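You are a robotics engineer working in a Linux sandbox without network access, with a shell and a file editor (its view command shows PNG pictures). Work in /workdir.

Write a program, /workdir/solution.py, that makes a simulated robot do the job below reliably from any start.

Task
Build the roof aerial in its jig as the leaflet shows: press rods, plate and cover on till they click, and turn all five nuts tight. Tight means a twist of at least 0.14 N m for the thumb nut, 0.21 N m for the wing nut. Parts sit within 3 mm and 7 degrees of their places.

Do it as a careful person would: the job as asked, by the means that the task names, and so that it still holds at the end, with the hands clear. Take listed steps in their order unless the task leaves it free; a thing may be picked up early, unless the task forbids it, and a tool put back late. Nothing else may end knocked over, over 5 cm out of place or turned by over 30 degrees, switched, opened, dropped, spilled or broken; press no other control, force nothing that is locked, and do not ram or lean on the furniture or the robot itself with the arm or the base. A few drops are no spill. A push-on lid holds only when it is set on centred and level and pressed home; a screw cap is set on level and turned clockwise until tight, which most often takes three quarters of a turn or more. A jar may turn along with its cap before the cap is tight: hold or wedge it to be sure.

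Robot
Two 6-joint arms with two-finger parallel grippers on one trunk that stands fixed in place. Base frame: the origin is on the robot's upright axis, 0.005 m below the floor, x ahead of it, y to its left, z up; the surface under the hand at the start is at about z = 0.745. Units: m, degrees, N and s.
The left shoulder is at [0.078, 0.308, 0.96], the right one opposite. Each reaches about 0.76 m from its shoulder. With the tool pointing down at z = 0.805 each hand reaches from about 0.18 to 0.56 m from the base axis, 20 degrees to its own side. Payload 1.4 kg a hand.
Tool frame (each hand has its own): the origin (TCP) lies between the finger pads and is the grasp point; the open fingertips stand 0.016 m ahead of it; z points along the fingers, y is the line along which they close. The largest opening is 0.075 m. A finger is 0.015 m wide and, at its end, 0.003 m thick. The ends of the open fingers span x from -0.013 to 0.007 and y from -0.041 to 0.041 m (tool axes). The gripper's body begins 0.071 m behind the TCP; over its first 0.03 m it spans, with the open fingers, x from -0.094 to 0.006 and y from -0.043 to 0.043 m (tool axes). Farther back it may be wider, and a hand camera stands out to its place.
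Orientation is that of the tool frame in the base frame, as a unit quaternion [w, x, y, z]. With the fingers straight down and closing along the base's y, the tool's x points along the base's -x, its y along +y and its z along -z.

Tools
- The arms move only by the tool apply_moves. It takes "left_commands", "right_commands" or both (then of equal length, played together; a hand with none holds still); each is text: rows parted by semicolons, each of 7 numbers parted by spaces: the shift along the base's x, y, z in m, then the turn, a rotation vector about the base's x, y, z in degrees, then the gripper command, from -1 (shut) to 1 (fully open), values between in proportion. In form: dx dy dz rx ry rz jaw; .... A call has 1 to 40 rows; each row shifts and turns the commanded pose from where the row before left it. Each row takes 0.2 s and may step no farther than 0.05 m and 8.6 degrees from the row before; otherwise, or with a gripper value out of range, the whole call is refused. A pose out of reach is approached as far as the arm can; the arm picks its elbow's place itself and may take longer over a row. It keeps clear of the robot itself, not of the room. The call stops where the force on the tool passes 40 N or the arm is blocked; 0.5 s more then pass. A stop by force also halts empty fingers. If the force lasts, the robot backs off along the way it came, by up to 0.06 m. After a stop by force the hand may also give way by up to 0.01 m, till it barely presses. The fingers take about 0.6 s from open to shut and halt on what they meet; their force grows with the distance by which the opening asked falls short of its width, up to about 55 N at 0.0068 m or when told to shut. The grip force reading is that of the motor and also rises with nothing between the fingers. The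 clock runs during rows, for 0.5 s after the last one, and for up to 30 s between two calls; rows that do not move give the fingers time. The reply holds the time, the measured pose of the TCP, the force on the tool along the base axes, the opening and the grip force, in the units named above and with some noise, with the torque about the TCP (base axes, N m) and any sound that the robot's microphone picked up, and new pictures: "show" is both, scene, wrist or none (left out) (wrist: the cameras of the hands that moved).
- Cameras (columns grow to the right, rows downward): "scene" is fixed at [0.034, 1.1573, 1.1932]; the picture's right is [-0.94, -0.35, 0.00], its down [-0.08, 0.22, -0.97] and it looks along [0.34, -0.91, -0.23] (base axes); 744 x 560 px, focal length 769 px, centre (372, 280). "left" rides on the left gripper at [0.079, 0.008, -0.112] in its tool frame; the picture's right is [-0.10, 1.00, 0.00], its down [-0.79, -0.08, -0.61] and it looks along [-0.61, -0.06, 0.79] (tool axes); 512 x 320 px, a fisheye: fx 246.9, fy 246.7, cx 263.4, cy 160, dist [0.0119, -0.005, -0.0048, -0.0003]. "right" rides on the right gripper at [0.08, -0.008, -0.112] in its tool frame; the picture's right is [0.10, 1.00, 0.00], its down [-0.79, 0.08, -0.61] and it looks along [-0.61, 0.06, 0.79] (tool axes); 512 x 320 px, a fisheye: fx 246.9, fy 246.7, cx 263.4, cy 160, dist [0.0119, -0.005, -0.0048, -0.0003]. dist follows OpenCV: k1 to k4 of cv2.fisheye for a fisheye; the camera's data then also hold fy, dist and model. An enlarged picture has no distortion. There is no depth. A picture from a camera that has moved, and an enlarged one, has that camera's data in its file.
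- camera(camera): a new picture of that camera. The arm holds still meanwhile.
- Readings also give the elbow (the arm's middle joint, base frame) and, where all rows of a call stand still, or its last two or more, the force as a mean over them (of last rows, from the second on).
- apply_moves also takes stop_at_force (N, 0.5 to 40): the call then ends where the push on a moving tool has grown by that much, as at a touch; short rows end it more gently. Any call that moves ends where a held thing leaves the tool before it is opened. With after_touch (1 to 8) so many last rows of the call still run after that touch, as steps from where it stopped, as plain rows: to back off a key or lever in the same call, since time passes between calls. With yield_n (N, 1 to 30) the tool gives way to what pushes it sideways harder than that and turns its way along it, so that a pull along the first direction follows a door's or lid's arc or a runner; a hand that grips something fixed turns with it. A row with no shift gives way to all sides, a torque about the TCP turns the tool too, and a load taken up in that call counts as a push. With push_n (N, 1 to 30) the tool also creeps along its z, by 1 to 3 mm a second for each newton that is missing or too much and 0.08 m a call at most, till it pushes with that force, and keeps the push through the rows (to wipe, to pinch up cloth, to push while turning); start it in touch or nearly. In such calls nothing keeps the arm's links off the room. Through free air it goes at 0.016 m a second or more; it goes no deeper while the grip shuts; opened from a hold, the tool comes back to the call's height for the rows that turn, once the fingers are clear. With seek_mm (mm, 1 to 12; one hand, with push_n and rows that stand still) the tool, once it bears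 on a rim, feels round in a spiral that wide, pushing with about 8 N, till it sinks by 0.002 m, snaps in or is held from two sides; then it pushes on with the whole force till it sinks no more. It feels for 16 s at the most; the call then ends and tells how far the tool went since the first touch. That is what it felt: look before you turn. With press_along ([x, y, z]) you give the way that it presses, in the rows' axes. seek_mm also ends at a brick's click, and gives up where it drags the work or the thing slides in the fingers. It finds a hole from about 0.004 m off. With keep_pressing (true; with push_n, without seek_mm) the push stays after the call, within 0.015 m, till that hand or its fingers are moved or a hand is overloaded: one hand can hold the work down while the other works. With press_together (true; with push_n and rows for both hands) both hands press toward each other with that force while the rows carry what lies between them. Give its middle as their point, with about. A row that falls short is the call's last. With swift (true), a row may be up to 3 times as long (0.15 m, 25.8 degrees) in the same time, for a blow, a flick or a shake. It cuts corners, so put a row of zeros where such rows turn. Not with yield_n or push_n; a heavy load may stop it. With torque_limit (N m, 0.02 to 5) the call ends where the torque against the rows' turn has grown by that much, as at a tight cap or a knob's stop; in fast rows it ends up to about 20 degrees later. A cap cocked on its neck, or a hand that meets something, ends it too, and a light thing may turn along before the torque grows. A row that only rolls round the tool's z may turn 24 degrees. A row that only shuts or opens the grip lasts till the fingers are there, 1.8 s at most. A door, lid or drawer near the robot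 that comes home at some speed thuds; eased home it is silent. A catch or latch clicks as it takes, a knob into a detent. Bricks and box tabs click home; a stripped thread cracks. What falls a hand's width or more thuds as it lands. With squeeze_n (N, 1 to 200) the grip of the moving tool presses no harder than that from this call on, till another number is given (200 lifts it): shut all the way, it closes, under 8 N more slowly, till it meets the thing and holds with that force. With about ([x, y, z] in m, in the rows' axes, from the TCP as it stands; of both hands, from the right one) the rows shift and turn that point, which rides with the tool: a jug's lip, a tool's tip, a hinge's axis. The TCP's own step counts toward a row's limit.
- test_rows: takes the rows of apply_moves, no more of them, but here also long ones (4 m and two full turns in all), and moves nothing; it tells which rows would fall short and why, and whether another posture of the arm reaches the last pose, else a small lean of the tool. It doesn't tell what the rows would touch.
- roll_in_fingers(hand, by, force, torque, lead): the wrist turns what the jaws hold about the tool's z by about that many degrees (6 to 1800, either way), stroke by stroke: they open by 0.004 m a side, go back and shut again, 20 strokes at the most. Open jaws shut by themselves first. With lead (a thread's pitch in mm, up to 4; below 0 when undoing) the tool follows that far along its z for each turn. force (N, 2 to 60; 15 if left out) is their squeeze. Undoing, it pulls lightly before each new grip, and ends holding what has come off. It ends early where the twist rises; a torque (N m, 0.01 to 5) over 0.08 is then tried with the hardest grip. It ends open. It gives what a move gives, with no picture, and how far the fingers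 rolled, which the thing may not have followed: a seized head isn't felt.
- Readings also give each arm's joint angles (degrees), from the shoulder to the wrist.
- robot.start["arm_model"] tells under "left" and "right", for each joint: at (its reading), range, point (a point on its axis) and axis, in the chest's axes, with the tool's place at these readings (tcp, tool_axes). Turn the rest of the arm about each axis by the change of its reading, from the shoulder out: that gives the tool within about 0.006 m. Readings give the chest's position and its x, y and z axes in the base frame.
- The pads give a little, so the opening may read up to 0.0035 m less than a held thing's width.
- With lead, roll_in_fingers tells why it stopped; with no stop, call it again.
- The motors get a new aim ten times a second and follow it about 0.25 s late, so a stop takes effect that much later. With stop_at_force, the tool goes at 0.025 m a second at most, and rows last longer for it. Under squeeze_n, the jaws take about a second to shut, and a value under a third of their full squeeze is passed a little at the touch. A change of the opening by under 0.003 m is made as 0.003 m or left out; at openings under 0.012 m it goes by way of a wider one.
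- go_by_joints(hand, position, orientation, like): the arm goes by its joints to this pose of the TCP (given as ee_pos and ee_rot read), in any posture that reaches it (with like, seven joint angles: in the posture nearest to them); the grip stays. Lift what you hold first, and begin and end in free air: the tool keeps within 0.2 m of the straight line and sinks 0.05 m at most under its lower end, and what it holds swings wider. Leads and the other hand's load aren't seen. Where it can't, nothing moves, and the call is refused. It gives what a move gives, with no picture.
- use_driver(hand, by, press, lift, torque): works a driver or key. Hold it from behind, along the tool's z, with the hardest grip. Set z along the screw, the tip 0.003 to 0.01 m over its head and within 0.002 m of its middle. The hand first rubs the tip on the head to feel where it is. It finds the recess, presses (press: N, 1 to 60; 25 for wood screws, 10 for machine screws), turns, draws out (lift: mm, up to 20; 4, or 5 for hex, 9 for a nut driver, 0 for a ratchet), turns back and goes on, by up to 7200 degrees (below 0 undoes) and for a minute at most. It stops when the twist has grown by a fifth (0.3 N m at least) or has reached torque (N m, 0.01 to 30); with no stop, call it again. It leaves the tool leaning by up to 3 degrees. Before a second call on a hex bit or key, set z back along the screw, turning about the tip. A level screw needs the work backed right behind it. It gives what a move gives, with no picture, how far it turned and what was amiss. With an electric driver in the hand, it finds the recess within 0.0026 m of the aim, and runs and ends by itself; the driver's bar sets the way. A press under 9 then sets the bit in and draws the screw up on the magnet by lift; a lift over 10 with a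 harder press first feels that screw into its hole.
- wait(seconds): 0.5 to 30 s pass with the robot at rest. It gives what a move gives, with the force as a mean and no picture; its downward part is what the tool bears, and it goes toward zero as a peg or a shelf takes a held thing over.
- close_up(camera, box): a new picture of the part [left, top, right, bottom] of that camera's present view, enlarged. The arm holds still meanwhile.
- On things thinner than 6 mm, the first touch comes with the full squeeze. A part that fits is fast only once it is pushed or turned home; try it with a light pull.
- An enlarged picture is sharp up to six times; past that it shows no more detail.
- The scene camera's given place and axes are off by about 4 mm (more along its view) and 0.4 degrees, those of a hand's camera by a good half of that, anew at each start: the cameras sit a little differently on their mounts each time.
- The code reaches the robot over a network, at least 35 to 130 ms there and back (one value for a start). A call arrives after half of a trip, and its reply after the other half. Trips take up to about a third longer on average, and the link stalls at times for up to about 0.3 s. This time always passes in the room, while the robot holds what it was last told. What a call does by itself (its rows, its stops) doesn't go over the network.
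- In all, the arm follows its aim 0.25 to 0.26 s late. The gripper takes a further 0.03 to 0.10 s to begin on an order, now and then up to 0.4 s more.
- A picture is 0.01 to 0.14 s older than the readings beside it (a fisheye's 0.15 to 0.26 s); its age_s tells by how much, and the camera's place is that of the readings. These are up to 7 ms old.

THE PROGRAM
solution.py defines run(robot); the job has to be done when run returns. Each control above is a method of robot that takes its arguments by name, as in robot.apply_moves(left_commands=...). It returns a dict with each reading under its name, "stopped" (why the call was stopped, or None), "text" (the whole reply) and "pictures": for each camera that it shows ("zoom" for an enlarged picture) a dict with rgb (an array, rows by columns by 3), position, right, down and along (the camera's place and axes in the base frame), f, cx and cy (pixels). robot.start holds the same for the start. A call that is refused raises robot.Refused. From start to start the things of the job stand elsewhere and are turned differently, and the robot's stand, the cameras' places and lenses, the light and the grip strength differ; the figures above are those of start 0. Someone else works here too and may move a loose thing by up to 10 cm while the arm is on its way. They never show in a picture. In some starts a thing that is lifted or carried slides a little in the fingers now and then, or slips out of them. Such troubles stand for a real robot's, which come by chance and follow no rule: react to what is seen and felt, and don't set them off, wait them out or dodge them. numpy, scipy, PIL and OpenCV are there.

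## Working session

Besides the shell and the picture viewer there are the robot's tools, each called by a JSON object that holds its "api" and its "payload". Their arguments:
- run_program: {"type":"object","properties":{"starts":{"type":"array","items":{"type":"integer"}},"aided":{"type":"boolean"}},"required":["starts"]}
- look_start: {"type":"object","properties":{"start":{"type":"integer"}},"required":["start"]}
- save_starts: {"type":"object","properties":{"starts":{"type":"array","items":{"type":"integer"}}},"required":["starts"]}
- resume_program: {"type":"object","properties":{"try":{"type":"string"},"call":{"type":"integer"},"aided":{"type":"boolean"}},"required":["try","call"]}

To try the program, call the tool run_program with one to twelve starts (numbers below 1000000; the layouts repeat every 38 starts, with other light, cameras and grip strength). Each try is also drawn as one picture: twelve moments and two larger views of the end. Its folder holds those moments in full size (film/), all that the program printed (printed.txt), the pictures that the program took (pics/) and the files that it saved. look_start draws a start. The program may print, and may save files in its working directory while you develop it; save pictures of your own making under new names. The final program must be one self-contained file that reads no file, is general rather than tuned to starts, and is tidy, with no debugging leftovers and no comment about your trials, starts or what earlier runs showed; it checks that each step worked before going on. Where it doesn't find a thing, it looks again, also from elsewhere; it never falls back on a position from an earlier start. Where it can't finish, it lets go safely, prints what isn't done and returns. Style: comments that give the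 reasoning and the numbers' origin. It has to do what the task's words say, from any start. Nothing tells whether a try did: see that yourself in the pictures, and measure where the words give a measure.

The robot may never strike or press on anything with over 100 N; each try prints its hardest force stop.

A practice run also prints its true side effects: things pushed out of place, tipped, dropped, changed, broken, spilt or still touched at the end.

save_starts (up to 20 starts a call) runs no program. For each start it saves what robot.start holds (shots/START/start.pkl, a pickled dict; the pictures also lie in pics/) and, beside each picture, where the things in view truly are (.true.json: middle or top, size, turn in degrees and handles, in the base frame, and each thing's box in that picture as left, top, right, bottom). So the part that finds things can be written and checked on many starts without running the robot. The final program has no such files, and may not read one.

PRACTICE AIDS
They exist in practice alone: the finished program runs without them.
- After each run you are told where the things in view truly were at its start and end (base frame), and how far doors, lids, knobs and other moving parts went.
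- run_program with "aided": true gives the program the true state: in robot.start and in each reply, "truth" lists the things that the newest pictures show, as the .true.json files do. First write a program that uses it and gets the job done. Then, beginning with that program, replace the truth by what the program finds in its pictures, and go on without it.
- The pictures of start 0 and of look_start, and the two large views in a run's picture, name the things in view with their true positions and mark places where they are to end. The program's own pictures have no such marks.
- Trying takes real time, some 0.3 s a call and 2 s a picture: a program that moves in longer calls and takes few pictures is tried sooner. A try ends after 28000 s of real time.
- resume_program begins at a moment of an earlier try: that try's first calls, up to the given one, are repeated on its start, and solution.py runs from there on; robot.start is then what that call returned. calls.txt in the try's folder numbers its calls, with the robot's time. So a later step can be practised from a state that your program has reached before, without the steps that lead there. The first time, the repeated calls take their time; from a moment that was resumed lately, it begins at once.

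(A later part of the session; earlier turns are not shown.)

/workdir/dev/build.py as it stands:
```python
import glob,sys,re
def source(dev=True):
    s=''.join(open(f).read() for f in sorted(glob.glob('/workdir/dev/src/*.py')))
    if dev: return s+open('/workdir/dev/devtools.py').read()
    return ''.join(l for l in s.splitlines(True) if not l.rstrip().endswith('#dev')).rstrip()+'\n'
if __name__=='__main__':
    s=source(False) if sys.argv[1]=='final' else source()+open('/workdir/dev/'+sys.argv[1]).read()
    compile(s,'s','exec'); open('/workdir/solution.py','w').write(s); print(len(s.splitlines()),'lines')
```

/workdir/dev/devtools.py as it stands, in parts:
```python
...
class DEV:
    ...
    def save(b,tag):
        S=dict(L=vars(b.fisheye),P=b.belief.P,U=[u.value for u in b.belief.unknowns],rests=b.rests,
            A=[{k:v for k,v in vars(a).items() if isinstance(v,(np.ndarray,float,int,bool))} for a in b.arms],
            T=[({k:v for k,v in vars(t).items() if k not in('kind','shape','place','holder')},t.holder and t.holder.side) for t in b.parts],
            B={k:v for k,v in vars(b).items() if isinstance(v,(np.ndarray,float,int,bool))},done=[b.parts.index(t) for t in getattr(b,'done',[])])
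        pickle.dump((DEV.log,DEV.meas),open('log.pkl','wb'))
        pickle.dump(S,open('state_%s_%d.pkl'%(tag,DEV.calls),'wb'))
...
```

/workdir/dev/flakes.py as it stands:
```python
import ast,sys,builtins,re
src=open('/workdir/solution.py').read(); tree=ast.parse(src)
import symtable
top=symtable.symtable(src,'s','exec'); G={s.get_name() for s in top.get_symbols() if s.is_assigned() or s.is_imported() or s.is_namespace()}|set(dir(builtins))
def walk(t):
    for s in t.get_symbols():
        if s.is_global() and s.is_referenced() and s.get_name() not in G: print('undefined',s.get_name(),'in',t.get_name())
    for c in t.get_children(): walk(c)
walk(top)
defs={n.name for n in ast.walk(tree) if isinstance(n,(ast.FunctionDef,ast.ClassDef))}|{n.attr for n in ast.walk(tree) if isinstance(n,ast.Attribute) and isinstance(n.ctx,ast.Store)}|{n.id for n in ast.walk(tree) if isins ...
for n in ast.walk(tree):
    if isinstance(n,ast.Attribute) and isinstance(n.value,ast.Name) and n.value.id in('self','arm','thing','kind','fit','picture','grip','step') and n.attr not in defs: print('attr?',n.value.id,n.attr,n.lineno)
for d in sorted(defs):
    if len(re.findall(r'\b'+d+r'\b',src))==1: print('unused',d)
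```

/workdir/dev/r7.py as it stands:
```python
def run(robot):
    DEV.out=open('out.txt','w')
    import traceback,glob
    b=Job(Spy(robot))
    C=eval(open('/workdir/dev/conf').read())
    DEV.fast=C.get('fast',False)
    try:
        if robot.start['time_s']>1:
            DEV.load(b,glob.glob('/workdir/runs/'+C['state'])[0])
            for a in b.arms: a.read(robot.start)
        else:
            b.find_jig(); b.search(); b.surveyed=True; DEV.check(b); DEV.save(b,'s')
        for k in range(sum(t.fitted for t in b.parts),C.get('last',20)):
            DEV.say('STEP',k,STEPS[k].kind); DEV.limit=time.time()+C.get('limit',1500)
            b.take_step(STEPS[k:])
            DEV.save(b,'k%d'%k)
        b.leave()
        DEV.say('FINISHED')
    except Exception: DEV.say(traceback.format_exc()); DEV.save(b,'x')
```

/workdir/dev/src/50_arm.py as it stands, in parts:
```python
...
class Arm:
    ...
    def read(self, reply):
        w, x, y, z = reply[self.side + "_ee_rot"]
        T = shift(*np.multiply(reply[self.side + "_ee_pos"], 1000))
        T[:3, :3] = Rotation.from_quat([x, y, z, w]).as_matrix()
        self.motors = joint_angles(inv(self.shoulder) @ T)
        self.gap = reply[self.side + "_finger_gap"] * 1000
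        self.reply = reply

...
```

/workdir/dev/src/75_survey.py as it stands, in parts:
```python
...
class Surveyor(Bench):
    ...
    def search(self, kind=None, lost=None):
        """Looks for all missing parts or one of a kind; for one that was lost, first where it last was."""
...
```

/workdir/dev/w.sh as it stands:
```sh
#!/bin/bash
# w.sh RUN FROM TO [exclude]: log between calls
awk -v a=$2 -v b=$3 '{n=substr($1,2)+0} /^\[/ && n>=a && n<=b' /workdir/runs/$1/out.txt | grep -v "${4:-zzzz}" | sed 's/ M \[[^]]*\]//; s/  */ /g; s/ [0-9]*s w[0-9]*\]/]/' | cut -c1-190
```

```bash
cd /workdir/dev && cat src/67_path.py; cat r11.py; ls ../runs/054_start83 | grep state_ | tr '\n' ' '
```

```text
WIDE_BERTH = 22  # mm of room for a swing at full speed, in which the soft arm cuts corners
SWEEP = np.array([8, 8, 5, 4, 3, 2])  # about how many mm a degree of each joint moves the hand


class Pathfinder:
    """Finds joint angles by way of which an arm gets to others without touching anything."""

    def __init__(self, bench, arm, end):
        self.bench, self.arm, self.start, self.end = bench, arm, arm.goal, end
        self.cloud = bench.cloud()[::2]

    def room(self, q, margin):
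        """How far the arm, its hand and what that holds keep from everything."""
        arm, T = self.arm, self.arm.pose(q)
        gaps = [arm.gap] if arm.held else sorted([arm.gap, arm.opening])[:1 + (margin == WIDE_BERTH)]
        room = min(*(self.bench.clearance(T, gap, self.cloud) for gap in gaps),
                   2 * self.bench.elbow_room(arm, T, self.cloud, q) + 12)
        if arm.held:
            P, shape = T @ arm.held.place.value, arm.held.shape
            near = self.cloud[norm(self.cloud - at(P, shape.middle), axis=1) < shape.radius + margin]
            room = min(at(P, shape.corners)[:, 2].min(), shape.distance(at(inv(P), near)).min(initial=room))
        return room

    def leg_test(self, margin):
        """A function that tells whether a leg keeps a margin; near the way's ends, less will do."""
        def palm(q):
            return at(self.arm.pose(q), PALM.corners[::4])

        ends = [(palm(q), min(self.room(q, margin), 2) - 3) for q in (self.start, self.end)]

        def need(q):
            here = palm(q)
            return min(margin, *(least + norm(here - end, axis=1).mean() * margin / 65 for end, least in ends))

        def is_clear(a, b):
            steps = np.linspace(b, a, int(abs(b - a) @ SWEEP / (margin + 5)) + 2, endpoint=False)
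            return all(self.room(q, margin) >= need(q) for k in (0, 2, 1, 3) for q in steps[k::4])

        return is_clear

    def angles(self, T):
        return self.arm.angles(T).clip(LOWEST + [3, 3, 17, 3, 3, 3], HIGHEST - 3)

    def raised(self, q, height):
        T = self.arm.pose(q)
        inward = (self.arm.stand() - T)[:3, 3] * [1, 1, 0]
        lift = Z + unit(inward) * np.clip((norm(inward) - 330) / 500, -0.3, 0.5)
        return self.angles(shift(*lift * (height - T[2, 3])) @ T) if height > T[2, 3] + 5 else q

    def overhead(self, is_clear):
        """Yields the straight way and those up, over and down, as far as they are clear."""
        start, end = self.start, self.end
        ways = [[end]]
        for height in (100, 130, 160, 200, 250, 300):
            a, b = self.raised(start, height), self.raised(end, height)
            ways += [[self.raised((start + end) / 2, height), end], [a, b, end],
                     [a, self.raised((a + b) / 2, height + 20), b, end]]
        for way in ways:
            way = [q for q, last in zip(way, [start, *way]) if q is not last]
            if all(map(is_clear, [start, *way], way)):
                yield way

    def winding(self, is_clear):
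        """Yields the ways that come of growing trees of random legs from both ends till they meet."""
        random = np.random.default_rng(0)
        trees = [[self.start]], [[self.end]]
        for k in range(1500):
            own, other = trees[k % 2], trees[1 - k % 2]
            branch = own[random.integers(len(own), size=2).max()]
            T = self.arm.pose(branch[-1] + (HOME - branch[-1]) * random.uniform(0, 0.15, 6))
            q = self.angles(shift(*random.normal(Z * 20, 25)) @ T @ turn(random.normal(0, 8, 3)))
            if is_clear(branch[-1], q):
                own.append(branch + [q])
                meeting = min(other[-8:], key=lambda stops: abs(stops[-1] - q) @ SWEEP * random.uniform(1, 2))
                if is_clear(q, meeting[-1]):
                    stops = (own[-1] + meeting[::-1])[::-1 if k % 2 else 1]
                    kept = [0]
                    while kept[-1] < len(stops) - 1:
                        kept.append(next((n for n in range(len(stops) - 1, kept[-1] + 1, -1)
                                          if is_clear(stops[kept[-1]], stops[n])), kept[-1] + 1))
                    yield [stops[n] for n in kept[1:]]

    def way(self):
        """The stops on a clear way, and the margin that it keeps."""
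        # At full speed the fingers open as the arm sets off; between two rods they would lift the aerial out.
        roomy = all(self.bench.clearance(self.arm.pose(), gap, self.cloud) > 6
                    for gap in np.arange(self.arm.gap + 3, self.arm.opening, 6))
        for margin, ways in [(WIDE_BERTH, self.overhead)] * roomy + [
                (10, self.overhead), (10, self.winding), (4, self.overhead), (3, self.winding)]:
            for way in ways(self.leg_test(margin)):
                return way, margin
        raise Mishap("the arm has no clear way")

class Clumsy(Job):
    "Development only: lets go of each kind once on the way, to exercise the recovery."
    dropped=set()
    def insert(b,t,seat,step):
        if step.kind not in b.todrop: return Job.insert(b,t,seat,step)
        b.todrop.remove(step.kind); arm=t.holder; rng=np.random.default_rng(DEV.calls)
        for _ in range(300):
            P=shift(rng.uniform(-110,0),seat[1,3]+rng.uniform(-80,80),rng.uniform(85,110))@turn(level(rng.uniform(0,360))*rng.uniform(0,35))@turn(Z*rng.uniform(0,360))
            T=P@inv(t.place.value)
            if np.isfinite(b.reach_cost(arm,T)) and t.shape.distance(at(inv(P),b.cloud())).min()>15 and b.clearance(T,60,b.cloud())>10: break
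        DEV.say('DROP',step.kind,P[:3,3],angle(P[:3,2],Z))
        b.travel(arm,T); arm.jaws(arm.gap+8); arm.jaws(0)
        Job.insert(b,t,seat,step)
def run(robot):
    DEV.out=open('out.txt','w')
    import traceback,glob
    b=Clumsy(Spy(robot)); s=int(os.getcwd().split('start')[-1])
    C=eval(open('/workdir/dev/conf').read()); DEV.fast=True; b.todrop=C['drop'][s]
    try:
        b.find_jig(); b.search(); b.surveyed=True; DEV.check(b); DEV.save(b,'s')
        steps=[STEPS[k] for k in C['steps'][s]]
        for k in range(len(steps)):
            DEV.say('STEP',k,steps[k].kind); DEV.limit=time.time()+C.get('limit',1500)
            try: b.take_step(steps[k:])
            except (GiveUp,RuntimeError) as e:
                DEV.say('GiveUp',e); b.lost=None
                if steps[k].kind=='plate': raise
            DEV.save(b,'k%d'%k)
        DEV.say('FINISHED')
    except Exception: DEV.say(traceback.format_exc()); DEV.save(b,'x')
state_k0_127.pkl state_k10_633.pkl state_k1_167.pkl state_k2_214.pkl state_k3_279.pkl state_k4_331.pkl state_k5_367.pkl state_k6_441.pkl state_k7_481.pkl state_k8_516.pkl state_k9_536.pkl state_s_77.pkl state_x_691.pkl 
```

```bash
cd /workdir/dev && cat > t86.py <<'E'
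import glob,re,collections
n=collections.Counter(); N=0
for f in sorted(glob.glob('/workdir/runs/0[3-5]*/out.txt')):
    L=open(f).read().splitlines(); last=None; pend=None
    if any('STEP 11 thumb' in l for l in L): N+=1
    else: continue
    for l in L:
        m=re.search(r'plan (\w+(?: nut| rod)?) .*?\[(.*?)\]',l.split('] ',1)[-1])
        if m:
            p=[round(float(x)) for x in m[2].split()[:2]]
            if pend and pend[0]==m[1]:
                if 'rod' not in m[1]: print(f.split('/')[3],pend,'->',p,'NONE' in l)
                pend=None
            last=(m[1],p)
        if 'MISHAP it has moved' in l or 'lies otherwise' in l: pend=last; n[last[0]]+=1
print(N,n)
E
python t86.py
```

```text
031_start5 ('wing nut', [-75, -365]) -> [64, -140] False
031_start5 ('wing nut', [-151, -258]) -> [-151, -258] False
041_start13 ('wing nut', [56, -33]) -> [32, -95] True
041_start7 ('cover', [116, 322]) -> [91, 304] False
043_start0 ('thumb nut', [-79, 80]) -> [-18, 7] True
043_start7 ('cover', [114, 324]) -> [72, 308] False
046_start6 ('cover', [128, 69]) -> [143, 78] True
047_start54 ('wing nut', [37, -285]) -> [-42, 437] False
050_start49 ('saddle', [78, -216]) -> [46, -256] False
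050_start55 ('wing nut', [39, -285]) -> [-169, -228] False
050_start55 ('wing nut', [-169, -228]) -> [75, -258] False
054_start83 ('thumb nut', [84, 49]) -> [14, 23] True
056_start120 ('thumb nut', [-76, 41]) -> [-15, -29] True
056_start121 ('thumb nut', [-67, -96]) -> [-150, -91] False
056_start123 ('thumb nut', [70, 84]) -> [61, 32] True
056_start130 ('dipole', [-1, -28]) -> [-23, -35] False
056_start132 ('thumb nut', [-146, 200]) -> [-30, 288] False
60 Counter({'long rod': 13, 'medium rod': 12, 'wing nut': 8, 'thumb nut': 7, 'cover': 3, 'short rod': 3, 'saddle': 1, 'dipole': 1})
```

```bash
cd /workdir/dev && rm -rf ../runs/055_*; python build.py final && python flakes.py | wc -l; python build.py r7.py; sed -n '/def screw/,$p' src/87_screw.py | grep -v "#dev"
```

```text
2816 lines
8
2962 lines
    def screw(self, thing, seat):
        """Runs a nut down its stud, and tightens it."""
        tight = TIGHT[thing.kind.name]
        strokes = last_strokes = list(self.strokes(thing, seat))
        if thing.kind.name == "thumb nut":
            # When it is nearly down, a fingertip could catch on the balun's core, which would feel like a tight nut.
            # The last strokes therefore keep beside the core, where the fingers can also take more of the rim.
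            last_strokes = list(self.strokes(thing, seat, 2.5))
        if not last_strokes:
            raise GiveUp("no hand has room to turn the " + thing.kind.name)
        # The stud tells where the nut is; the pictures then need only tell how high, and how it is turned.
        P = thing.pose()
        thing.place.reset(shift(*seat[:2, 3], P[2, 3]) @ turn(Z * bearing(P[:3, 0])), [0.4, 0.4, 1.5, 0.5, 0.5, 3])
        thing.threaded = True
        idle = [0.06]  # the torques read while it runs freely: the joints' friction
        total = stalls = 0
        while total < MOST_TURNS * 360 and len(idle) < 100:
            if stalls or self.misfit(thing, seat)[1] < 2:
                strokes = last_strokes
            stroke = self.take_nut(thing, seat, strokes)
            arm = stroke.arm
            turned, torque = self.twist(arm, thing, eased(stroke.length // 24 + 2) * stroke.length,
                                        swift=True, torque_limit=tight)
            total += turned
            idle.append(torque)
            # Half as much again as is asked for, since a reading scatters by 0.04 N m.
            enough = max(np.median(idle), 0.06) + 1.5 * tight
            done = ((turned < stroke.length - 8 or torque > enough - tight / 2)
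                    and self.tighten(arm, thing, stroke.length + 8 - turned, enough))
            self.leave_nut(arm, thing, stroke)
            if "crack" in self.heard:
                raise GiveUp("a thread has stripped")
            if done:
                self.sight_seat(arm, thing, seat)
                # A finger that meets something raises the torque too, so a nut that looks high is tried again.
                stalls += 1
                if strokes is last_strokes and (self.misfit(thing, seat)[1] < 1.5 or stalls > 3):
                    return
        raise Mishap("the nut doesn't get tight")
```

{"api": "run_program", "payload": {"starts": [20,21,22,23,24,25,26,27]}}

```text
start 20: the program ran to its end; ended at 1365 s after 927 calls; force stops 0; side effects: ae grid is still touched; picture: runs/057_start20/film.png
truly, at the start (base frame, m): dipole loop middle [0.414, -0.434, 0.772], turned -93.0 degrees; balun board middle [0.584, 0.139, 0.773], turned -3.0 degrees; reflector grid middle [0.409, -0.513, 0.814], turned 87.0 degrees; nylon washer middle [0.346, -0.243, 0.768], turned -93.0 degrees; mast saddle middle [0.502, -0.312, 0.763], turned -93.0 degrees; mast strap middle [0.564, -0.316, 0.774], turned -93.0 degrees; short director rod middle [0.375, 0.328, 0.769], turned -93.0 degrees; short director rod middle [0.664, 0.211, 0.764], turned -54.0 degrees; medium director rod middle [0.371, 0.252, 0.769], turned -93.0 degrees; medium director rod middle [0.543, 0.279, 0.769], turned -93.0 degrees; medium director rod middle [0.616, 0.361, 0.764], turned -95.0 degrees; long director rod middle [0.373, 0.29, 0.769], turned -93.0 degrees; long director rod middle [0.545, 0.317, 0.769], turned -93.0 degrees; terminal plate middle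 [0.354, 0.173, 0.773], turned -158.0 degrees; thumb nut middle [0.521, -0.137, 0.764], turned -75.0 degrees; thumb nut middle [0.346, 0.07, 0.764], turned 109.0 degrees
truly, at the end (base frame, m): dipole loop middle [0.431, -0.119, 0.811], turned -93.0 degrees; balun board middle [0.432, -0.097, 0.817], turned -93.0 degrees; reflector grid middle [0.412, 0.212, 0.848], turned -111.0 degrees; nylon washer middle [0.346, -0.242, 0.768], turned -93.0 degrees; mast saddle middle [0.502, -0.312, 0.763], turned -93.0 degrees; mast strap middle [0.564, -0.316, 0.774], turned -93.0 degrees; short director rod middle [0.451, 0.187, 0.803], turned -94.0 degrees; short director rod middle [0.449, 0.149, 0.803], turned 86.0 degrees; medium director rod middle [0.447, 0.111, 0.803], turned -94.0 degrees; medium director rod middle [0.444, 0.073, 0.803], turned -94.0 degrees; medium director rod middle [0.442, 0.035, 0.803], turned 86.0 degrees; long director rod middle [0.44, -0.003, 0.803], turned -94.0 degrees; long director rod middle [0.437, -0.041, 0.803], turned -94.0 degrees; terminal plate middle [0.434, -0.097, 0.807], turned -94.0 degrees; thumb nut middle [0.454, -0.098, 0.822], turned 93.0 degrees; thumb nut middle [0.412, -0.095, 0.82], turned -89.0 degrees
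At the short rod: it has slipped from the fingers.
At the short rod: it has fallen.
At the reflector: it has slipped from the fingers.
At the reflector: it has fallen.
At the reflector: the arm is stopped on its way.

start 21: the program ran to its end; ended at 2346 s after 1686 calls; force stops 0; side effects: none; picture: runs/057_start21/film.png
truly, at the start (base frame, m): dipole loop middle [0.489, -0.404, 0.759], turned -88.0 degrees; balun board middle [0.608, 0.182, 0.76], turned 2.0 degrees; reflector grid middle [0.491, -0.482, 0.801], turned 92.0 degrees; nylon washer middle [0.404, -0.219, 0.755], turned -88.0 degrees; mast saddle middle [0.565, -0.274, 0.75], turned -88.0 degrees; mast strap middle [0.627, -0.273, 0.762], turned -88.0 degrees; short director rod middle [0.383, 0.352, 0.756], turned -88.0 degrees; short director rod middle [0.553, 0.421, 0.751], turned 107.0 degrees; medium director rod middle [0.682, 0.238, 0.751], turned 157.0 degrees; medium director rod middle [0.554, 0.319, 0.756], turned -88.0 degrees; medium director rod middle [0.34, 0.275, 0.751], turned 90.0 degrees; long director rod middle [0.384, 0.314, 0.756], turned -88.0 degrees; long director rod middle [0.553, 0.357, 0.756], turned -88.0 degrees; terminal plate middle [0.362, 0.181, 0.76], turned -33.0 degrees; thumb nut middle [0.548, -0.033, 0.751], turned 1.0 degrees; thumb nut middle [0.525, 0.006, 0.751], turned -24.0 degrees
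truly, at the end (base frame, m): dipole loop middle [0.479, -0.09, 0.798], turned -89.0 degrees; balun board middle [0.479, -0.068, 0.804], turned -89.0 degrees; reflector grid middle [0.483, -0.184, 0.833], turned -89.0 degrees; nylon washer middle [0.483, -0.205, 0.795], turned -89.0 degrees; mast saddle middle [0.485, -0.291, 0.796], turned -89.0 degrees; mast strap middle [0.485, -0.291, 0.812], turned -89.0 degrees; short director rod middle [0.472, 0.217, 0.79], turned -88.0 degrees; short director rod middle [0.473, 0.179, 0.79], turned 92.0 degrees; medium director rod middle [0.476, 0.065, 0.79], turned 92.0 degrees; medium director rod middle [0.474, 0.141, 0.79], turned -88.0 degrees; medium director rod middle [0.475, 0.103, 0.79], turned 91.0 degrees; long director rod middle [0.478, -0.011, 0.79], turned -88.0 degrees; long director rod middle [0.477, 0.027, 0.79], turned -88.0 degrees; terminal plate middle [0.48, -0.067, 0.794], turned -89.0 degrees; thumb nut middle [0.459, -0.068, 0.808], turned -121.0 degrees; thumb nut middle [0.501, -0.067, 0.808], turned 145.0 degrees
At the long rod: it has slipped from the fingers.
At the long rod: it has fallen.
At the thumb nut: the fingers missed the nut.

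start 22: the program ran to its end; ended at 2211 s after 1518 calls; force stops 0; side effects: none; picture: runs/057_start22/film.png
truly, at the start (base frame, m): dipole loop middle [0.425, -0.301, 0.773], turned -91.0 degrees; balun board middle [0.566, 0.279, 0.774], turned -1.0 degrees; reflector grid middle [0.424, -0.38, 0.815], turned 89.0 degrees; nylon washer middle [0.347, -0.113, 0.769], turned -91.0 degrees; mast saddle middle [0.506, -0.175, 0.764], turned -91.0 degrees; mast strap middle [0.568, -0.176, 0.776], turned -91.0 degrees; short director rod middle [0.63, 0.359, 0.765], turned 11.0 degrees; short director rod middle [0.567, 0.514, 0.765], turned -90.0 degrees; medium director rod middle [0.348, 0.382, 0.77], turned -91.0 degrees; medium director rod middle [0.518, 0.418, 0.77], turned -91.0 degrees; medium director rod middle [0.384, 0.519, 0.765], turned -98.0 degrees; long director rod middle [0.348, 0.42, 0.77], turned -91.0 degrees; long director rod middle [0.518, 0.456, 0.77], turned -91.0 degrees; terminal plate middle [0.318, 0.277, 0.774], turned -109.0 degrees; thumb nut middle [0.482, 0.083, 0.765], turned -153.0 degrees; thumb nut middle [0.51, -0.088, 0.765], turned -51.0 degrees
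truly, at the end (base frame, m): dipole loop middle [0.429, 0.013, 0.812], turned -91.0 degrees; balun board middle [0.429, 0.035, 0.818], turned -91.0 degrees; reflector grid middle [0.428, -0.082, 0.847], turned -91.0 degrees; nylon washer middle [0.427, -0.103, 0.809], turned -136.0 degrees; mast saddle middle [0.425, -0.189, 0.81], turned -91.0 degrees; mast strap middle [0.426, -0.189, 0.825], turned -91.0 degrees; short director rod middle [0.432, 0.281, 0.804], turned -91.0 degrees; short director rod middle [0.432, 0.319, 0.804], turned -91.0 degrees; medium director rod middle [0.431, 0.243, 0.804], turned -91.0 degrees; medium director rod middle [0.431, 0.205, 0.804], turned -91.0 degrees; medium director rod middle [0.43, 0.167, 0.804], turned 89.0 degrees; long director rod middle [0.43, 0.129, 0.804], turned -91.0 degrees; long director rod middle [0.43, 0.091, 0.804], turned -91.0 degrees; terminal plate middle [0.429, 0.035, 0.808], turned -91.0 degrees; thumb nut middle [0.45, 0.035, 0.822], turned -3.0 degrees; thumb nut middle [0.408, 0.035, 0.822], turned -79.0 degrees
At the long rod: it lies otherwise than it seemed.

start 23: the program ran to its end; ended at 2400 s after 1772 calls; force stops 0; side effects: none; picture: runs/057_start23/film.png
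truly, at the start (base frame, m): dipole loop middle [0.479, -0.384, 0.775], turned -89.0 degrees; balun board middle [0.605, 0.2, 0.776], turned 1.0 degrees; reflector grid middle [0.48, -0.463, 0.817], turned 91.0 degrees; nylon washer middle [0.396, -0.199, 0.771], turned -89.0 degrees; mast saddle middle [0.557, -0.256, 0.766], turned -89.0 degrees; mast strap middle [0.619, -0.255, 0.778], turned -89.0 degrees; short director rod middle [0.346, 0.404, 0.767], turned -124.0 degrees; short director rod middle [0.554, 0.299, 0.772], turned -89.0 degrees; medium director rod middle [0.384, 0.296, 0.772], turned -89.0 degrees; medium director rod middle [0.553, 0.337, 0.772], turned -89.0 degrees; medium director rod middle [0.519, 0.45, 0.766], turned 91.0 degrees; long director rod middle [0.383, 0.334, 0.772], turned -89.0 degrees; long director rod middle [0.553, 0.375, 0.772], turned -89.0 degrees; terminal plate middle [0.337, 0.217, 0.776], turned -78.0 degrees; thumb nut middle [0.36, -0.059, 0.767], turned -28.0 degrees; thumb nut middle [0.567, -0.042, 0.767], turned -88.0 degrees
truly, at the end (base frame, m): dipole loop middle [0.474, -0.071, 0.815], turned -89.0 degrees; balun board middle [0.474, -0.049, 0.821], turned -89.0 degrees; reflector grid middle [0.475, -0.166, 0.849], turned -89.0 degrees; nylon washer middle [0.475, -0.186, 0.811], turned -84.0 degrees; mast saddle middle [0.476, -0.272, 0.812], turned -89.0 degrees; mast strap middle [0.476, -0.272, 0.828], turned -89.0 degrees; short director rod middle [0.471, 0.198, 0.807], turned 91.0 degrees; short director rod middle [0.47, 0.236, 0.807], turned -89.0 degrees; medium director rod middle [0.471, 0.16, 0.807], turned -89.0 degrees; medium director rod middle [0.472, 0.122, 0.807], turned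 -91.0 degrees; medium director rod middle [0.472, 0.084, 0.807], turned -89.0 degrees; long director rod middle [0.473, 0.008, 0.807], turned -89.0 degrees; long director rod middle [0.473, 0.046, 0.807], turned -89.0 degrees; terminal plate middle [0.474, -0.048, 0.811], turned -89.0 degrees; thumb nut middle [0.453, -0.049, 0.825], turned 125.0 degrees; thumb nut middle [0.495, -0.048, 0.825], turned 169.0 degrees
At the short rod: the fingers missed it.
At the short rod: it has moved.
At the medium rod: it has slipped from the fingers.
At the medium rod: it has fallen.
At the long rod: it has slipped from the fingers.
At the long rod: it has fallen.
At the plate: it doesn't go on.
At the thumb nut: the fingers missed the nut.

start 24: the program ran to its end; ended at 1961 s after 1412 calls; force stops 0; side effects: none; picture: runs/057_start24/film.png
truly, at the start (base frame, m): dipole loop middle [0.419, -0.278, 0.774], turned -91.0 degrees; balun board middle [0.565, 0.302, 0.775], turned -1.0 degrees; reflector grid middle [0.418, -0.357, 0.816], turned 89.0 degrees; nylon washer middle [0.343, -0.089, 0.77], turned -91.0 degrees; mast saddle middle [0.64, -0.205, 0.765], turned 97.0 degrees; mast strap middle [0.564, -0.154, 0.777], turned -91.0 degrees; short director rod middle [0.349, 0.482, 0.771], turned -91.0 degrees; short director rod middle [0.517, 0.402, 0.771], turned -91.0 degrees; medium director rod middle [0.347, 0.406, 0.771], turned -91.0 degrees; medium director rod middle [0.518, 0.44, 0.771], turned -91.0 degrees; medium director rod middle [0.349, 0.52, 0.771], turned -91.0 degrees; long director rod middle [0.348, 0.444, 0.771], turned -91.0 degrees; long director rod middle [0.633, 0.444, 0.766], turned 4.0 degrees;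 terminal plate middle [0.321, 0.302, 0.775], turned -28.0 degrees; thumb nut middle [0.557, 0.109, 0.766], turned 129.0 degrees; thumb nut middle [0.258, 0.058, 0.766], turned 145.0 degrees
truly, at the end (base frame, m): dipole loop middle [0.424, 0.036, 0.813], turned -91.0 degrees; balun board middle [0.425, 0.058, 0.819], turned 89.0 degrees; reflector grid middle [0.424, -0.058, 0.848], turned -91.0 degrees; nylon washer middle [0.423, -0.079, 0.81], turned -105.0 degrees; mast saddle middle [0.421, -0.166, 0.811], turned 89.0 degrees; mast strap middle [0.42, -0.166, 0.827], turned -91.0 degrees; short director rod middle [0.431, 0.342, 0.805], turned -91.0 degrees; short director rod middle [0.431, 0.304, 0.805], turned -91.0 degrees; medium director rod middle [0.429, 0.228, 0.805], turned -91.0 degrees; medium director rod middle [0.428, 0.19, 0.805], turned -91.0 degrees; medium director rod middle [0.43, 0.266, 0.805], turned -91.0 degrees; long director rod middle [0.428, 0.152, 0.805], turned -91.0 degrees; long director rod middle [0.427, 0.114, 0.805], turned 89.0 degrees; terminal plate middle [0.426, 0.058, 0.809], turned 89.0 degrees; thumb nut middle [0.405, 0.059, 0.823], turned 74.0 degrees; thumb nut middle [0.447, 0.058, 0.823], turned 71.0 degrees
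At the short rod: it lies otherwise than it seemed.

start 25: the program ran to its end; ended at 2203 s after 1578 calls; force stops 0; side effects: none; picture: runs/057_start25/film.png
truly, at the start (base frame, m): dipole loop middle [0.474, -0.381, 0.769], turned -84.0 degrees; balun board middle [0.55, 0.211, 0.77], turned 6.0 degrees; reflector grid middle [0.482, -0.46, 0.811], turned 96.0 degrees; nylon washer middle [0.376, -0.203, 0.765], turned -84.0 degrees; mast saddle middle [0.541, -0.247, 0.76], turned -84.0 degrees; mast strap middle [0.603, -0.241, 0.772], turned -84.0 degrees; short director rod middle [0.313, 0.364, 0.766], turned -84.0 degrees; short director rod middle [0.549, 0.441, 0.761], turned 93.0 degrees; medium director rod middle [0.321, 0.289, 0.766], turned -84.0 degrees; medium director rod middle [0.486, 0.344, 0.766], turned -84.0 degrees; medium director rod middle [0.401, 0.43, 0.761], turned -96.0 degrees; long director rod middle [0.317, 0.327, 0.766], turned -84.0 degrees; long director rod middle [0.482, 0.382, 0.766], turned -84.0 degrees; terminal plate middle [0.314, 0.197, 0.77], turned 166.0 degrees; thumb nut middle [0.574, 0.052, 0.761], turned 159.0 degrees; thumb nut middle [0.333, -0.06, 0.761], turned 39.0 degrees
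truly, at the end (base frame, m): dipole loop middle [0.442, -0.069, 0.808], turned -84.0 degrees; balun board middle [0.44, -0.047, 0.814], turned -84.0 degrees; reflector grid middle [0.452, -0.163, 0.843], turned -84.0 degrees; nylon washer middle [0.454, -0.184, 0.805], turned -130.0 degrees; mast saddle middle [0.462, -0.269, 0.806], turned -84.0 degrees; mast strap middle [0.463, -0.269, 0.821], turned -84.0 degrees; short director rod middle [0.412, 0.236, 0.8], turned -84.0 degrees; short director rod middle [0.416, 0.198, 0.8], turned 96.0 degrees; medium director rod middle [0.42, 0.16, 0.8], turned -84.0 degrees; medium director rod middle [0.423, 0.122, 0.8], turned -84.0 degrees; medium director rod middle [0.427, 0.085, 0.8], turned 96.0 degrees; long director rod middle [0.431, 0.047, 0.8], turned -84.0 degrees; long director rod middle [0.435, 0.009, 0.8], turned -84.0 degrees; terminal plate middle [0.44, -0.047, 0.804], turned 96.0 degrees; thumb nut middle [0.419, -0.049, 0.818], turned -114.0 degrees; terminal cover middle [0.44, -0.047, 0.819], turned 96.0 degrees
At the long rod: it has moved.

start 26: the program ran to its end; ended at 2428 s after 1564 calls; force stops 0; side effects: none; picture: runs/057_start26/film.png
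truly, at the start (base frame, m): dipole loop middle [0.499, -0.29, 0.759], turned -85.0 degrees; balun board middle [0.588, 0.3, 0.76], turned 5.0 degrees; reflector grid middle [0.505, -0.369, 0.801], turned 95.0 degrees; nylon washer middle [0.404, -0.11, 0.755], turned -85.0 degrees; mast saddle middle [0.702, -0.242, 0.75], turned -78.0 degrees; mast strap middle [0.63, -0.153, 0.762], turned -85.0 degrees; short director rod middle [0.355, 0.459, 0.756], turned -85.0 degrees; short director rod middle [0.53, 0.396, 0.756], turned -85.0 degrees; medium director rod middle [0.36, 0.383, 0.756], turned -85.0 degrees; medium director rod middle [0.654, 0.374, 0.751], turned -7.0 degrees; medium director rod middle [0.352, 0.496, 0.756], turned -85.0 degrees; long director rod middle [0.358, 0.421, 0.756], turned -85.0 degrees; long director rod middle [0.526, 0.57, 0.741], turned -111.0 degrees; terminal plate middle [0.346, 0.307, 0.76], turned -176.0 degrees; thumb nut middle [0.556, 0.014, 0.751], turned 22.0 degrees; thumb nut middle [0.529, 0.094, 0.751], turned -38.0 degrees
truly, at the end (base frame, m): dipole loop middle [0.473, 0.023, 0.798], turned -85.0 degrees; balun board middle [0.471, 0.045, 0.804], turned -85.0 degrees; reflector grid middle [0.481, -0.072, 0.833], turned -85.0 degrees; nylon washer middle [0.483, -0.092, 0.795], turned -131.0 degrees; mast saddle middle [0.489, -0.178, 0.796], turned 94.0 degrees; mast strap middle [0.489, -0.178, 0.812], turned -86.0 degrees; short director rod middle [0.45, 0.328, 0.79], turned -86.0 degrees; short director rod middle [0.453, 0.29, 0.79], turned -85.0 degrees; medium director rod middle [0.459, 0.215, 0.79], turned -86.0 degrees; medium director rod middle [0.462, 0.177, 0.79], turned 95.0 degrees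; medium director rod middle [0.456, 0.252, 0.79], turned -85.0 degrees; long director rod middle [0.465, 0.139, 0.79], turned -86.0 degrees; long director rod middle [0.468, 0.101, 0.79], turned -86.0 degrees; terminal plate middle [0.472, 0.045, 0.794], turned 95.0 degrees; thumb nut middle [0.451, 0.043, 0.808], turned -14.0 degrees; thumb nut middle [0.493, 0.047, 0.808], turned -176.0 degrees
At the saddle: the fingers missed it.
At the saddle: the fingers missed it.
At the saddle: the fingers missed it.
At the saddle: the fingers missed it.
At the saddle: the fingers missed it.
At the saddle: it lies otherwise than it seemed.
At the saddle: it lies otherwise than it seemed.
At the saddle: it lies otherwise than it seemed.
At the saddle: it has slipped from the fingers.
At the saddle: it has fallen.

start 27: the program ran to its end; ended at 2234 s after 1613 calls; force stops 0; side effects: none; picture: runs/057_start27/film.png
truly, at the start (base frame, m): dipole loop middle [0.489, -0.359, 0.767], turned -84.0 degrees; balun board middle [0.558, 0.234, 0.768], turned 6.0 degrees; reflector grid middle [0.498, -0.438, 0.809], turned 96.0 degrees; nylon washer middle [0.389, -0.182, 0.763], turned -84.0 degrees; mast saddle middle [0.71, -0.25, 0.758], turned 145.0 degrees; mast strap middle [0.616, -0.217, 0.769], turned -84.0 degrees; short director rod middle [0.32, 0.385, 0.764], turned -84.0 degrees; short director rod middle [0.497, 0.328, 0.764], turned -84.0 degrees; medium director rod middle [0.427, 0.466, 0.759], turned 98.0 degrees; medium director rod middle [0.619, 0.329, 0.759], turned -3.0 degrees; medium director rod middle [0.316, 0.422, 0.764], turned -84.0 degrees; long director rod middle [0.324, 0.347, 0.764], turned -84.0 degrees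; long director rod middle [0.489, 0.404, 0.764], turned -84.0 degrees; terminal plate middle [0.297, 0.248, 0.768], turned -96.0 degrees; thumb nut middle [0.559, -0.02, 0.759], turned 37.0 degrees; thumb nut middle [0.324, 0.107, 0.759], turned -32.0 degrees
truly, at the end (base frame, m): dipole loop middle [0.453, -0.046, 0.806], turned -84.0 degrees; balun board middle [0.451, -0.024, 0.812], turned -83.0 degrees; reflector grid middle [0.464, -0.14, 0.841], turned -84.0 degrees; nylon washer middle [0.467, -0.161, 0.803], turned -130.0 degrees; mast saddle middle [0.475, -0.246, 0.804], turned 96.0 degrees; mast strap middle [0.475, -0.246, 0.819], turned -84.0 degrees; short director rod middle [0.42, 0.258, 0.798], turned -84.0 degrees; short director rod middle [0.424, 0.221, 0.798], turned -84.0 degrees; medium director rod middle [0.433, 0.145, 0.798], turned 96.0 degrees; medium director rod middle [0.437, 0.107, 0.798], turned -84.0 degrees; medium director rod middle [0.429, 0.183, 0.798], turned -84.0 degrees; long director rod middle [0.445, 0.032, 0.798], turned -84.0 degrees; long director rod middle [0.441, 0.07, 0.798], turned -84.0 degrees; terminal plate middle [0.451, -0.024, 0.802], turned 97.0 degrees; thumb nut middle [0.431, -0.026, 0.816], turned -38.0 degrees; thumb nut middle [0.472, -0.021, 0.816], turned -87.0 degrees
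```

```bash
cd /workdir/dev; n=$(grep "STEP 13" ../runs/057_start20/out.txt | sed 's/^\[\([0-9]*\).*/\1/'); ./w.sh 057_start20 $n 2000 "settle\| fit .* \(jig\|.*rod\|plate\|cover\|balun\|dipole\|washer\|wing nut\|saddle\|strap\|thumb nut\) " | cut -c1-175 | head -90; tail -12 ../runs/057_start20/out.txt | cut -c1-150
```

```text
[891] end [-0.1 -0.3 0.7 -0.4 0.1 0. ]
[891] DONE cover [0.2 0.7 0.4]
[891] STEP 13 reflector
[891] plan saddle 1.13 right final [ 80.2 -214.5 0. ] -> [ -0.3 -228.1 48. ] up 0 0 w 24.0 tip [-16. 0. 3.] lean 0 0
[891] plan strap 1.28 right final [ 139. -214.9 9.5] -> [ -0.3 -228.1 62. ] up 1 0 w 24.0 tip [0. 0. 5.] lean 1 0
[891] plan reflector 1.47 right final [ -0. -421.9 5.2] -> [ -0.3 -119.9 36.5] up 1 0 w 27.8 tip [3.3 0. 9.5] lean 10 10
[891] swing right 2 22
[893] fit 444 r reflector sc 0.76 len 518 d [ 0.6 -1.1 -2.1] [ 0.8 0.6 -0.1] sur 2.44
[897] gap 26.9 27.8 54.2
[897] lift [0. 0. 3.] [ 0. 0. 41.]
[899] fit 445 r reflector held sc 0.73 len 409 d [-0.4 -0.1 1.6] [ 0.3 -0.2 0.9] sur 1.74
[899] swing right 3 22
[900] !! apply_moves ['stopped in row 6 (right hand): the held thing left the tool; the commanded pose is now the measured one']
[900] MISHAP it has slipped from the fingers 
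[901] MISHAP it has fallen 
[901] aim right [ -32.4 -368.3 8. ] -0.23 [-21.9 36.5 77.4 70.6 -0.9 20.1] 0.0
[902] swing right 1 22
[906] blob 447 [ 72. -344.] 0 None [('reflector', 0.07, 232, 33, 0)]
[906] blob 448 [ 72. -344.] 1 None [('reflector', 0.08, 302, 24, 22)]
[906] blob 449 [ 72. -344.] 2 None [('reflector', 0.41, 332, 100, 32)]
[907] blob 450 [ -68. -459.] 0 None [('reflector', 0.25, 714, 86, 0)]
[907] blob 451 [ -68. -459.] 1 None [('reflector', 0.44, 639, 89, 7)]
[907] blob 452 [ -68. -459.] 2 None [('reflector', 0.63, 746, 98, 0)]
[907] aim right [ -27.2 -482.9 53.3] -0.11 [-40.9 27.9 77.5 66.2 6.4 38.8] 0.0
[907] swing right 1 22
[911] fit 454 r reflector sc 0.74 len 741 d [ 2.4 0.3 -0.6] [ 0.2 0. -0.4] sur 4.14
[911] made sure reflector True []
[911] plan reflector 10.85 right via [ -13. -429. 47.8] -> [-47.9 328.1 34.4] up 85 85 w 27.81 tip [ 0.6 0. 15.2] lean 43 43
[911] swing right 2 22
[913] fit 455 r reflector sc 0.75 len 452 d [-0.7 0.1 -1.4] [ 0. -0.2 -1.9] sur 3.73
[916] gap 27.1 27.81 54.0
[916] lift [0. 0. 3.] [ 0. 0. 41.]
[918] fit 456 r reflector held sc 0.75 len 297 d [-0.1 -0.2 0.5] [-0.1 -0.4 -0.1] sur 0.58
[918] swing right 3 22
[919] !! caught [-3.1 -5.8 -0.5 22.3 -6.7 -0.1]
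[921] fit 457 r reflector held sc 0.76 len 244 d [-0.7 -2.8 14.7] [15.5 -5.5 -0.6] sur 55.41
[921] swing right 3 22
[922] !! caught [-1.6 -4.6 -0.4 20. -4.2 0.2]
[924] fit 458 r reflector held sc 0.73 len 260 d [-0.5 -2.3 5.5] [ 7. -2.7 -0.5] sur 23.84
[924] swing right 1 22
[925] !! caught [-1.5 -3.7 -2.2 21.3 -4.4 0.2]
[927] fit 459 r reflector held sc 0.68 len 263 d [-0. -0.3 0.6] [ 0.7 -0.4 -0.1] sur 2.55
[927] MISHAP the arm is stopped on its way 
[927] Traceback (most recent call last):
    b.take_step(STEPS[k:])
    ~~~~~~~~~~~^^^^^^^^^^^
  File "solution.py", line 2804, in take_step
    self.empty_hands()
    ~~~~~~~~~~~~~~~~^^
  File "solution.py", line 2797, in empty_hands
    self.set_down(thing, Planner(self, thing).nearest_spot())
                         ~~~~~~~~~~~~~~~~~~~~~~~~~~~~~~~~~^^
  File "solution.py", line 1843, in nearest_spot
    raise GiveUp("no room to put down the " + self.thing.kind.name)
<run_path>.GiveUp: no room to put down the reflector
```

View /workdir/runs/057_start20/film.png

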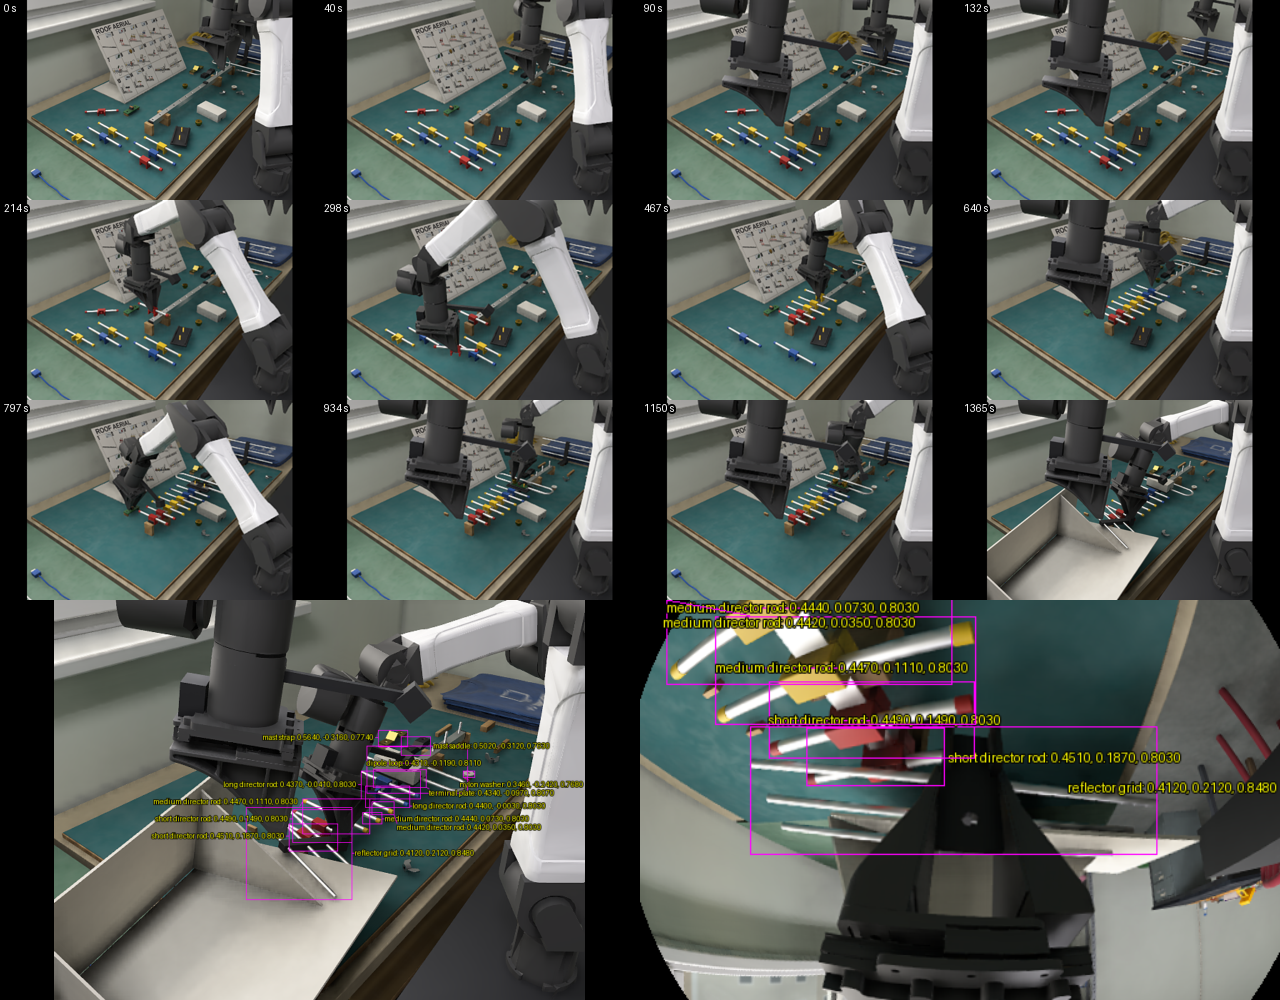

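```bash
cd /workdir/runs; ls 057_start20/film; ls 057_start20/pics | tail -30 | tr '\n' ' '; cd ../dev; python - <<'E'
from PIL import Image
import glob
fs=sorted(glob.glob('/workdir/runs/057*/film.png'))+sorted(glob.glob('/workdir/runs/056*/film.png'))
M=Image.new('RGB',(5*300,4*226))
for i,f in enumerate(fs):
    M.paste(Image.open(f).crop((54,600,585,1000)).resize((300,226)),(i%5*300,i//5*226))
M.save('m.png')
E
```

```text
00_0s.png
01_40s.png
02_90s.png
03_132s.png
04_214s.png
05_298s.png
06_467s.png
07_640s.png
08_797s.png
09_934s.png
10_1150s.png
11_1365s.png
949_zoom.json 949_zoom.png 951_zoom.json 951_zoom.png 957_zoom.json 957_zoom.png 962_zoom.json 962_zoom.png 963_right.json 963_right.png 964_zoom.json 964_zoom.png 965_zoom.json 965_zoom.png 968_zoom.json 968_zoom.png 969_zoom.json 969_zoom.png 970_zoom.json 970_zoom.png 972_zoom.json 972_zoom.png 977_zoom.json 977_zoom.png 980_zoom.json 980_zoom.png 983_zoom.json 983_zoom.png 986_zoom.json 986_zoom.png 
```

View /workdir/dev/m.png

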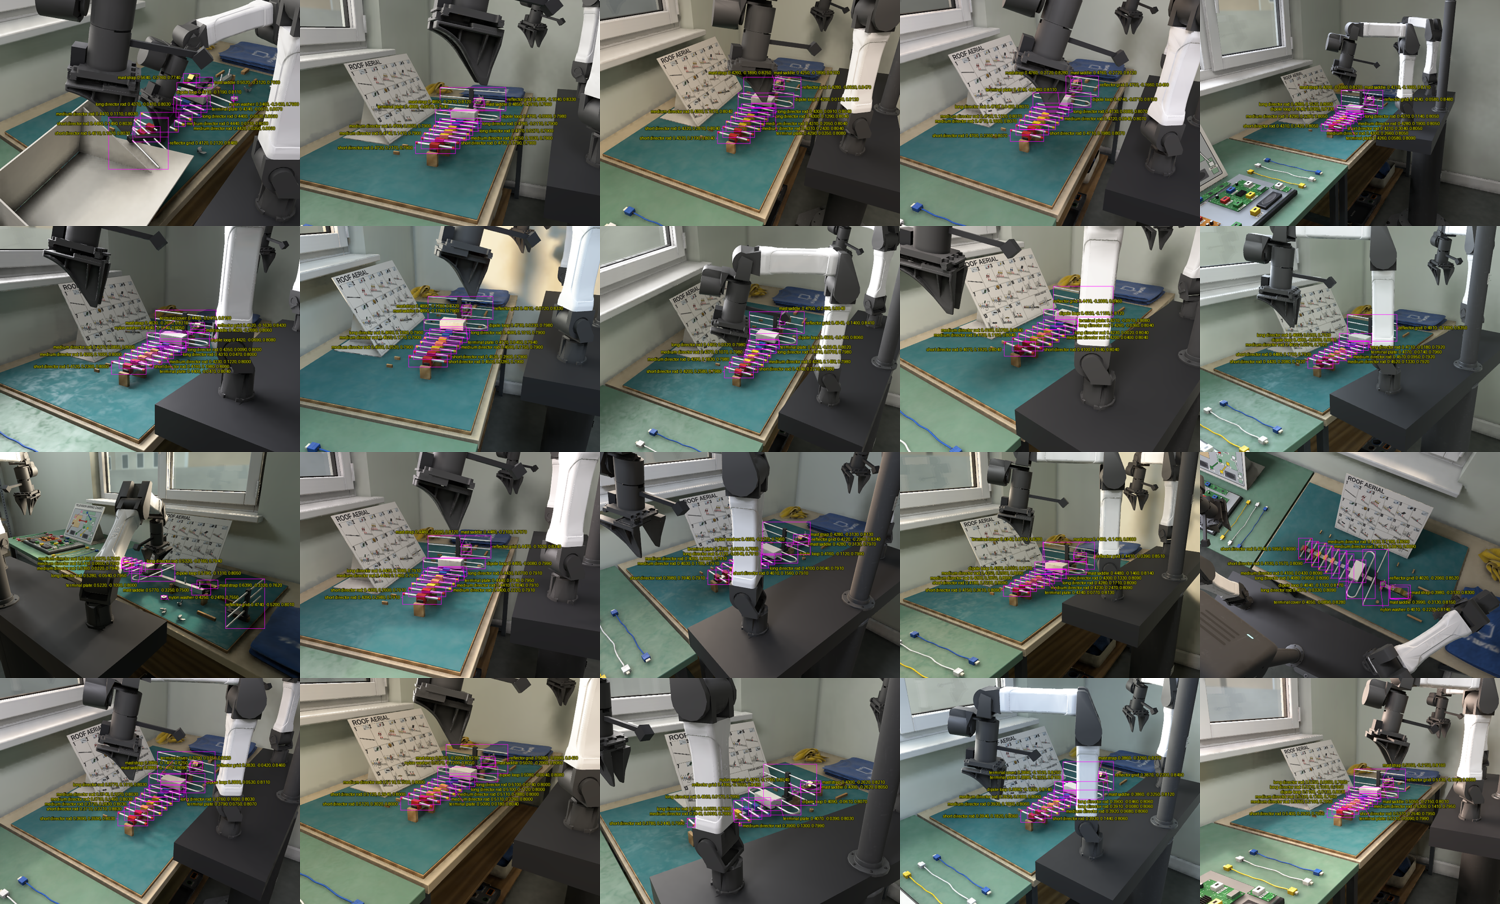

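```bash
cd /workdir/runs/057_start20; ls pics | sed 's/_.*//' | sort -n | uniq | tail -12 | tr '\n' ' '; cd ../../dev; python - <<'E'
from PIL import Image
import glob,os
d='/workdir/runs/057_start20/'
ps=sorted(glob.glob(d+'pics/*.png'),key=lambda f:int(os.path.basename(f).split('_')[0]))
print([os.path.basename(p) for p in ps[-8:]])
M=Image.new('RGB',(1304,560))
M.paste(Image.open(d+'film/11_1365s.png'),(0,0))
for i,p in enumerate(ps[-4:]): M.paste(Image.open(p).resize((280,280)),(744+i%2*280,i//2*280))
M.save('m.png')
E
```

```text
962 963 964 965 968 969 970 972 977 980 983 986 ['968_zoom.png', '969_zoom.png', '970_zoom.png', '972_zoom.png', '977_zoom.png', '980_zoom.png', '983_zoom.png', '986_zoom.png']
```

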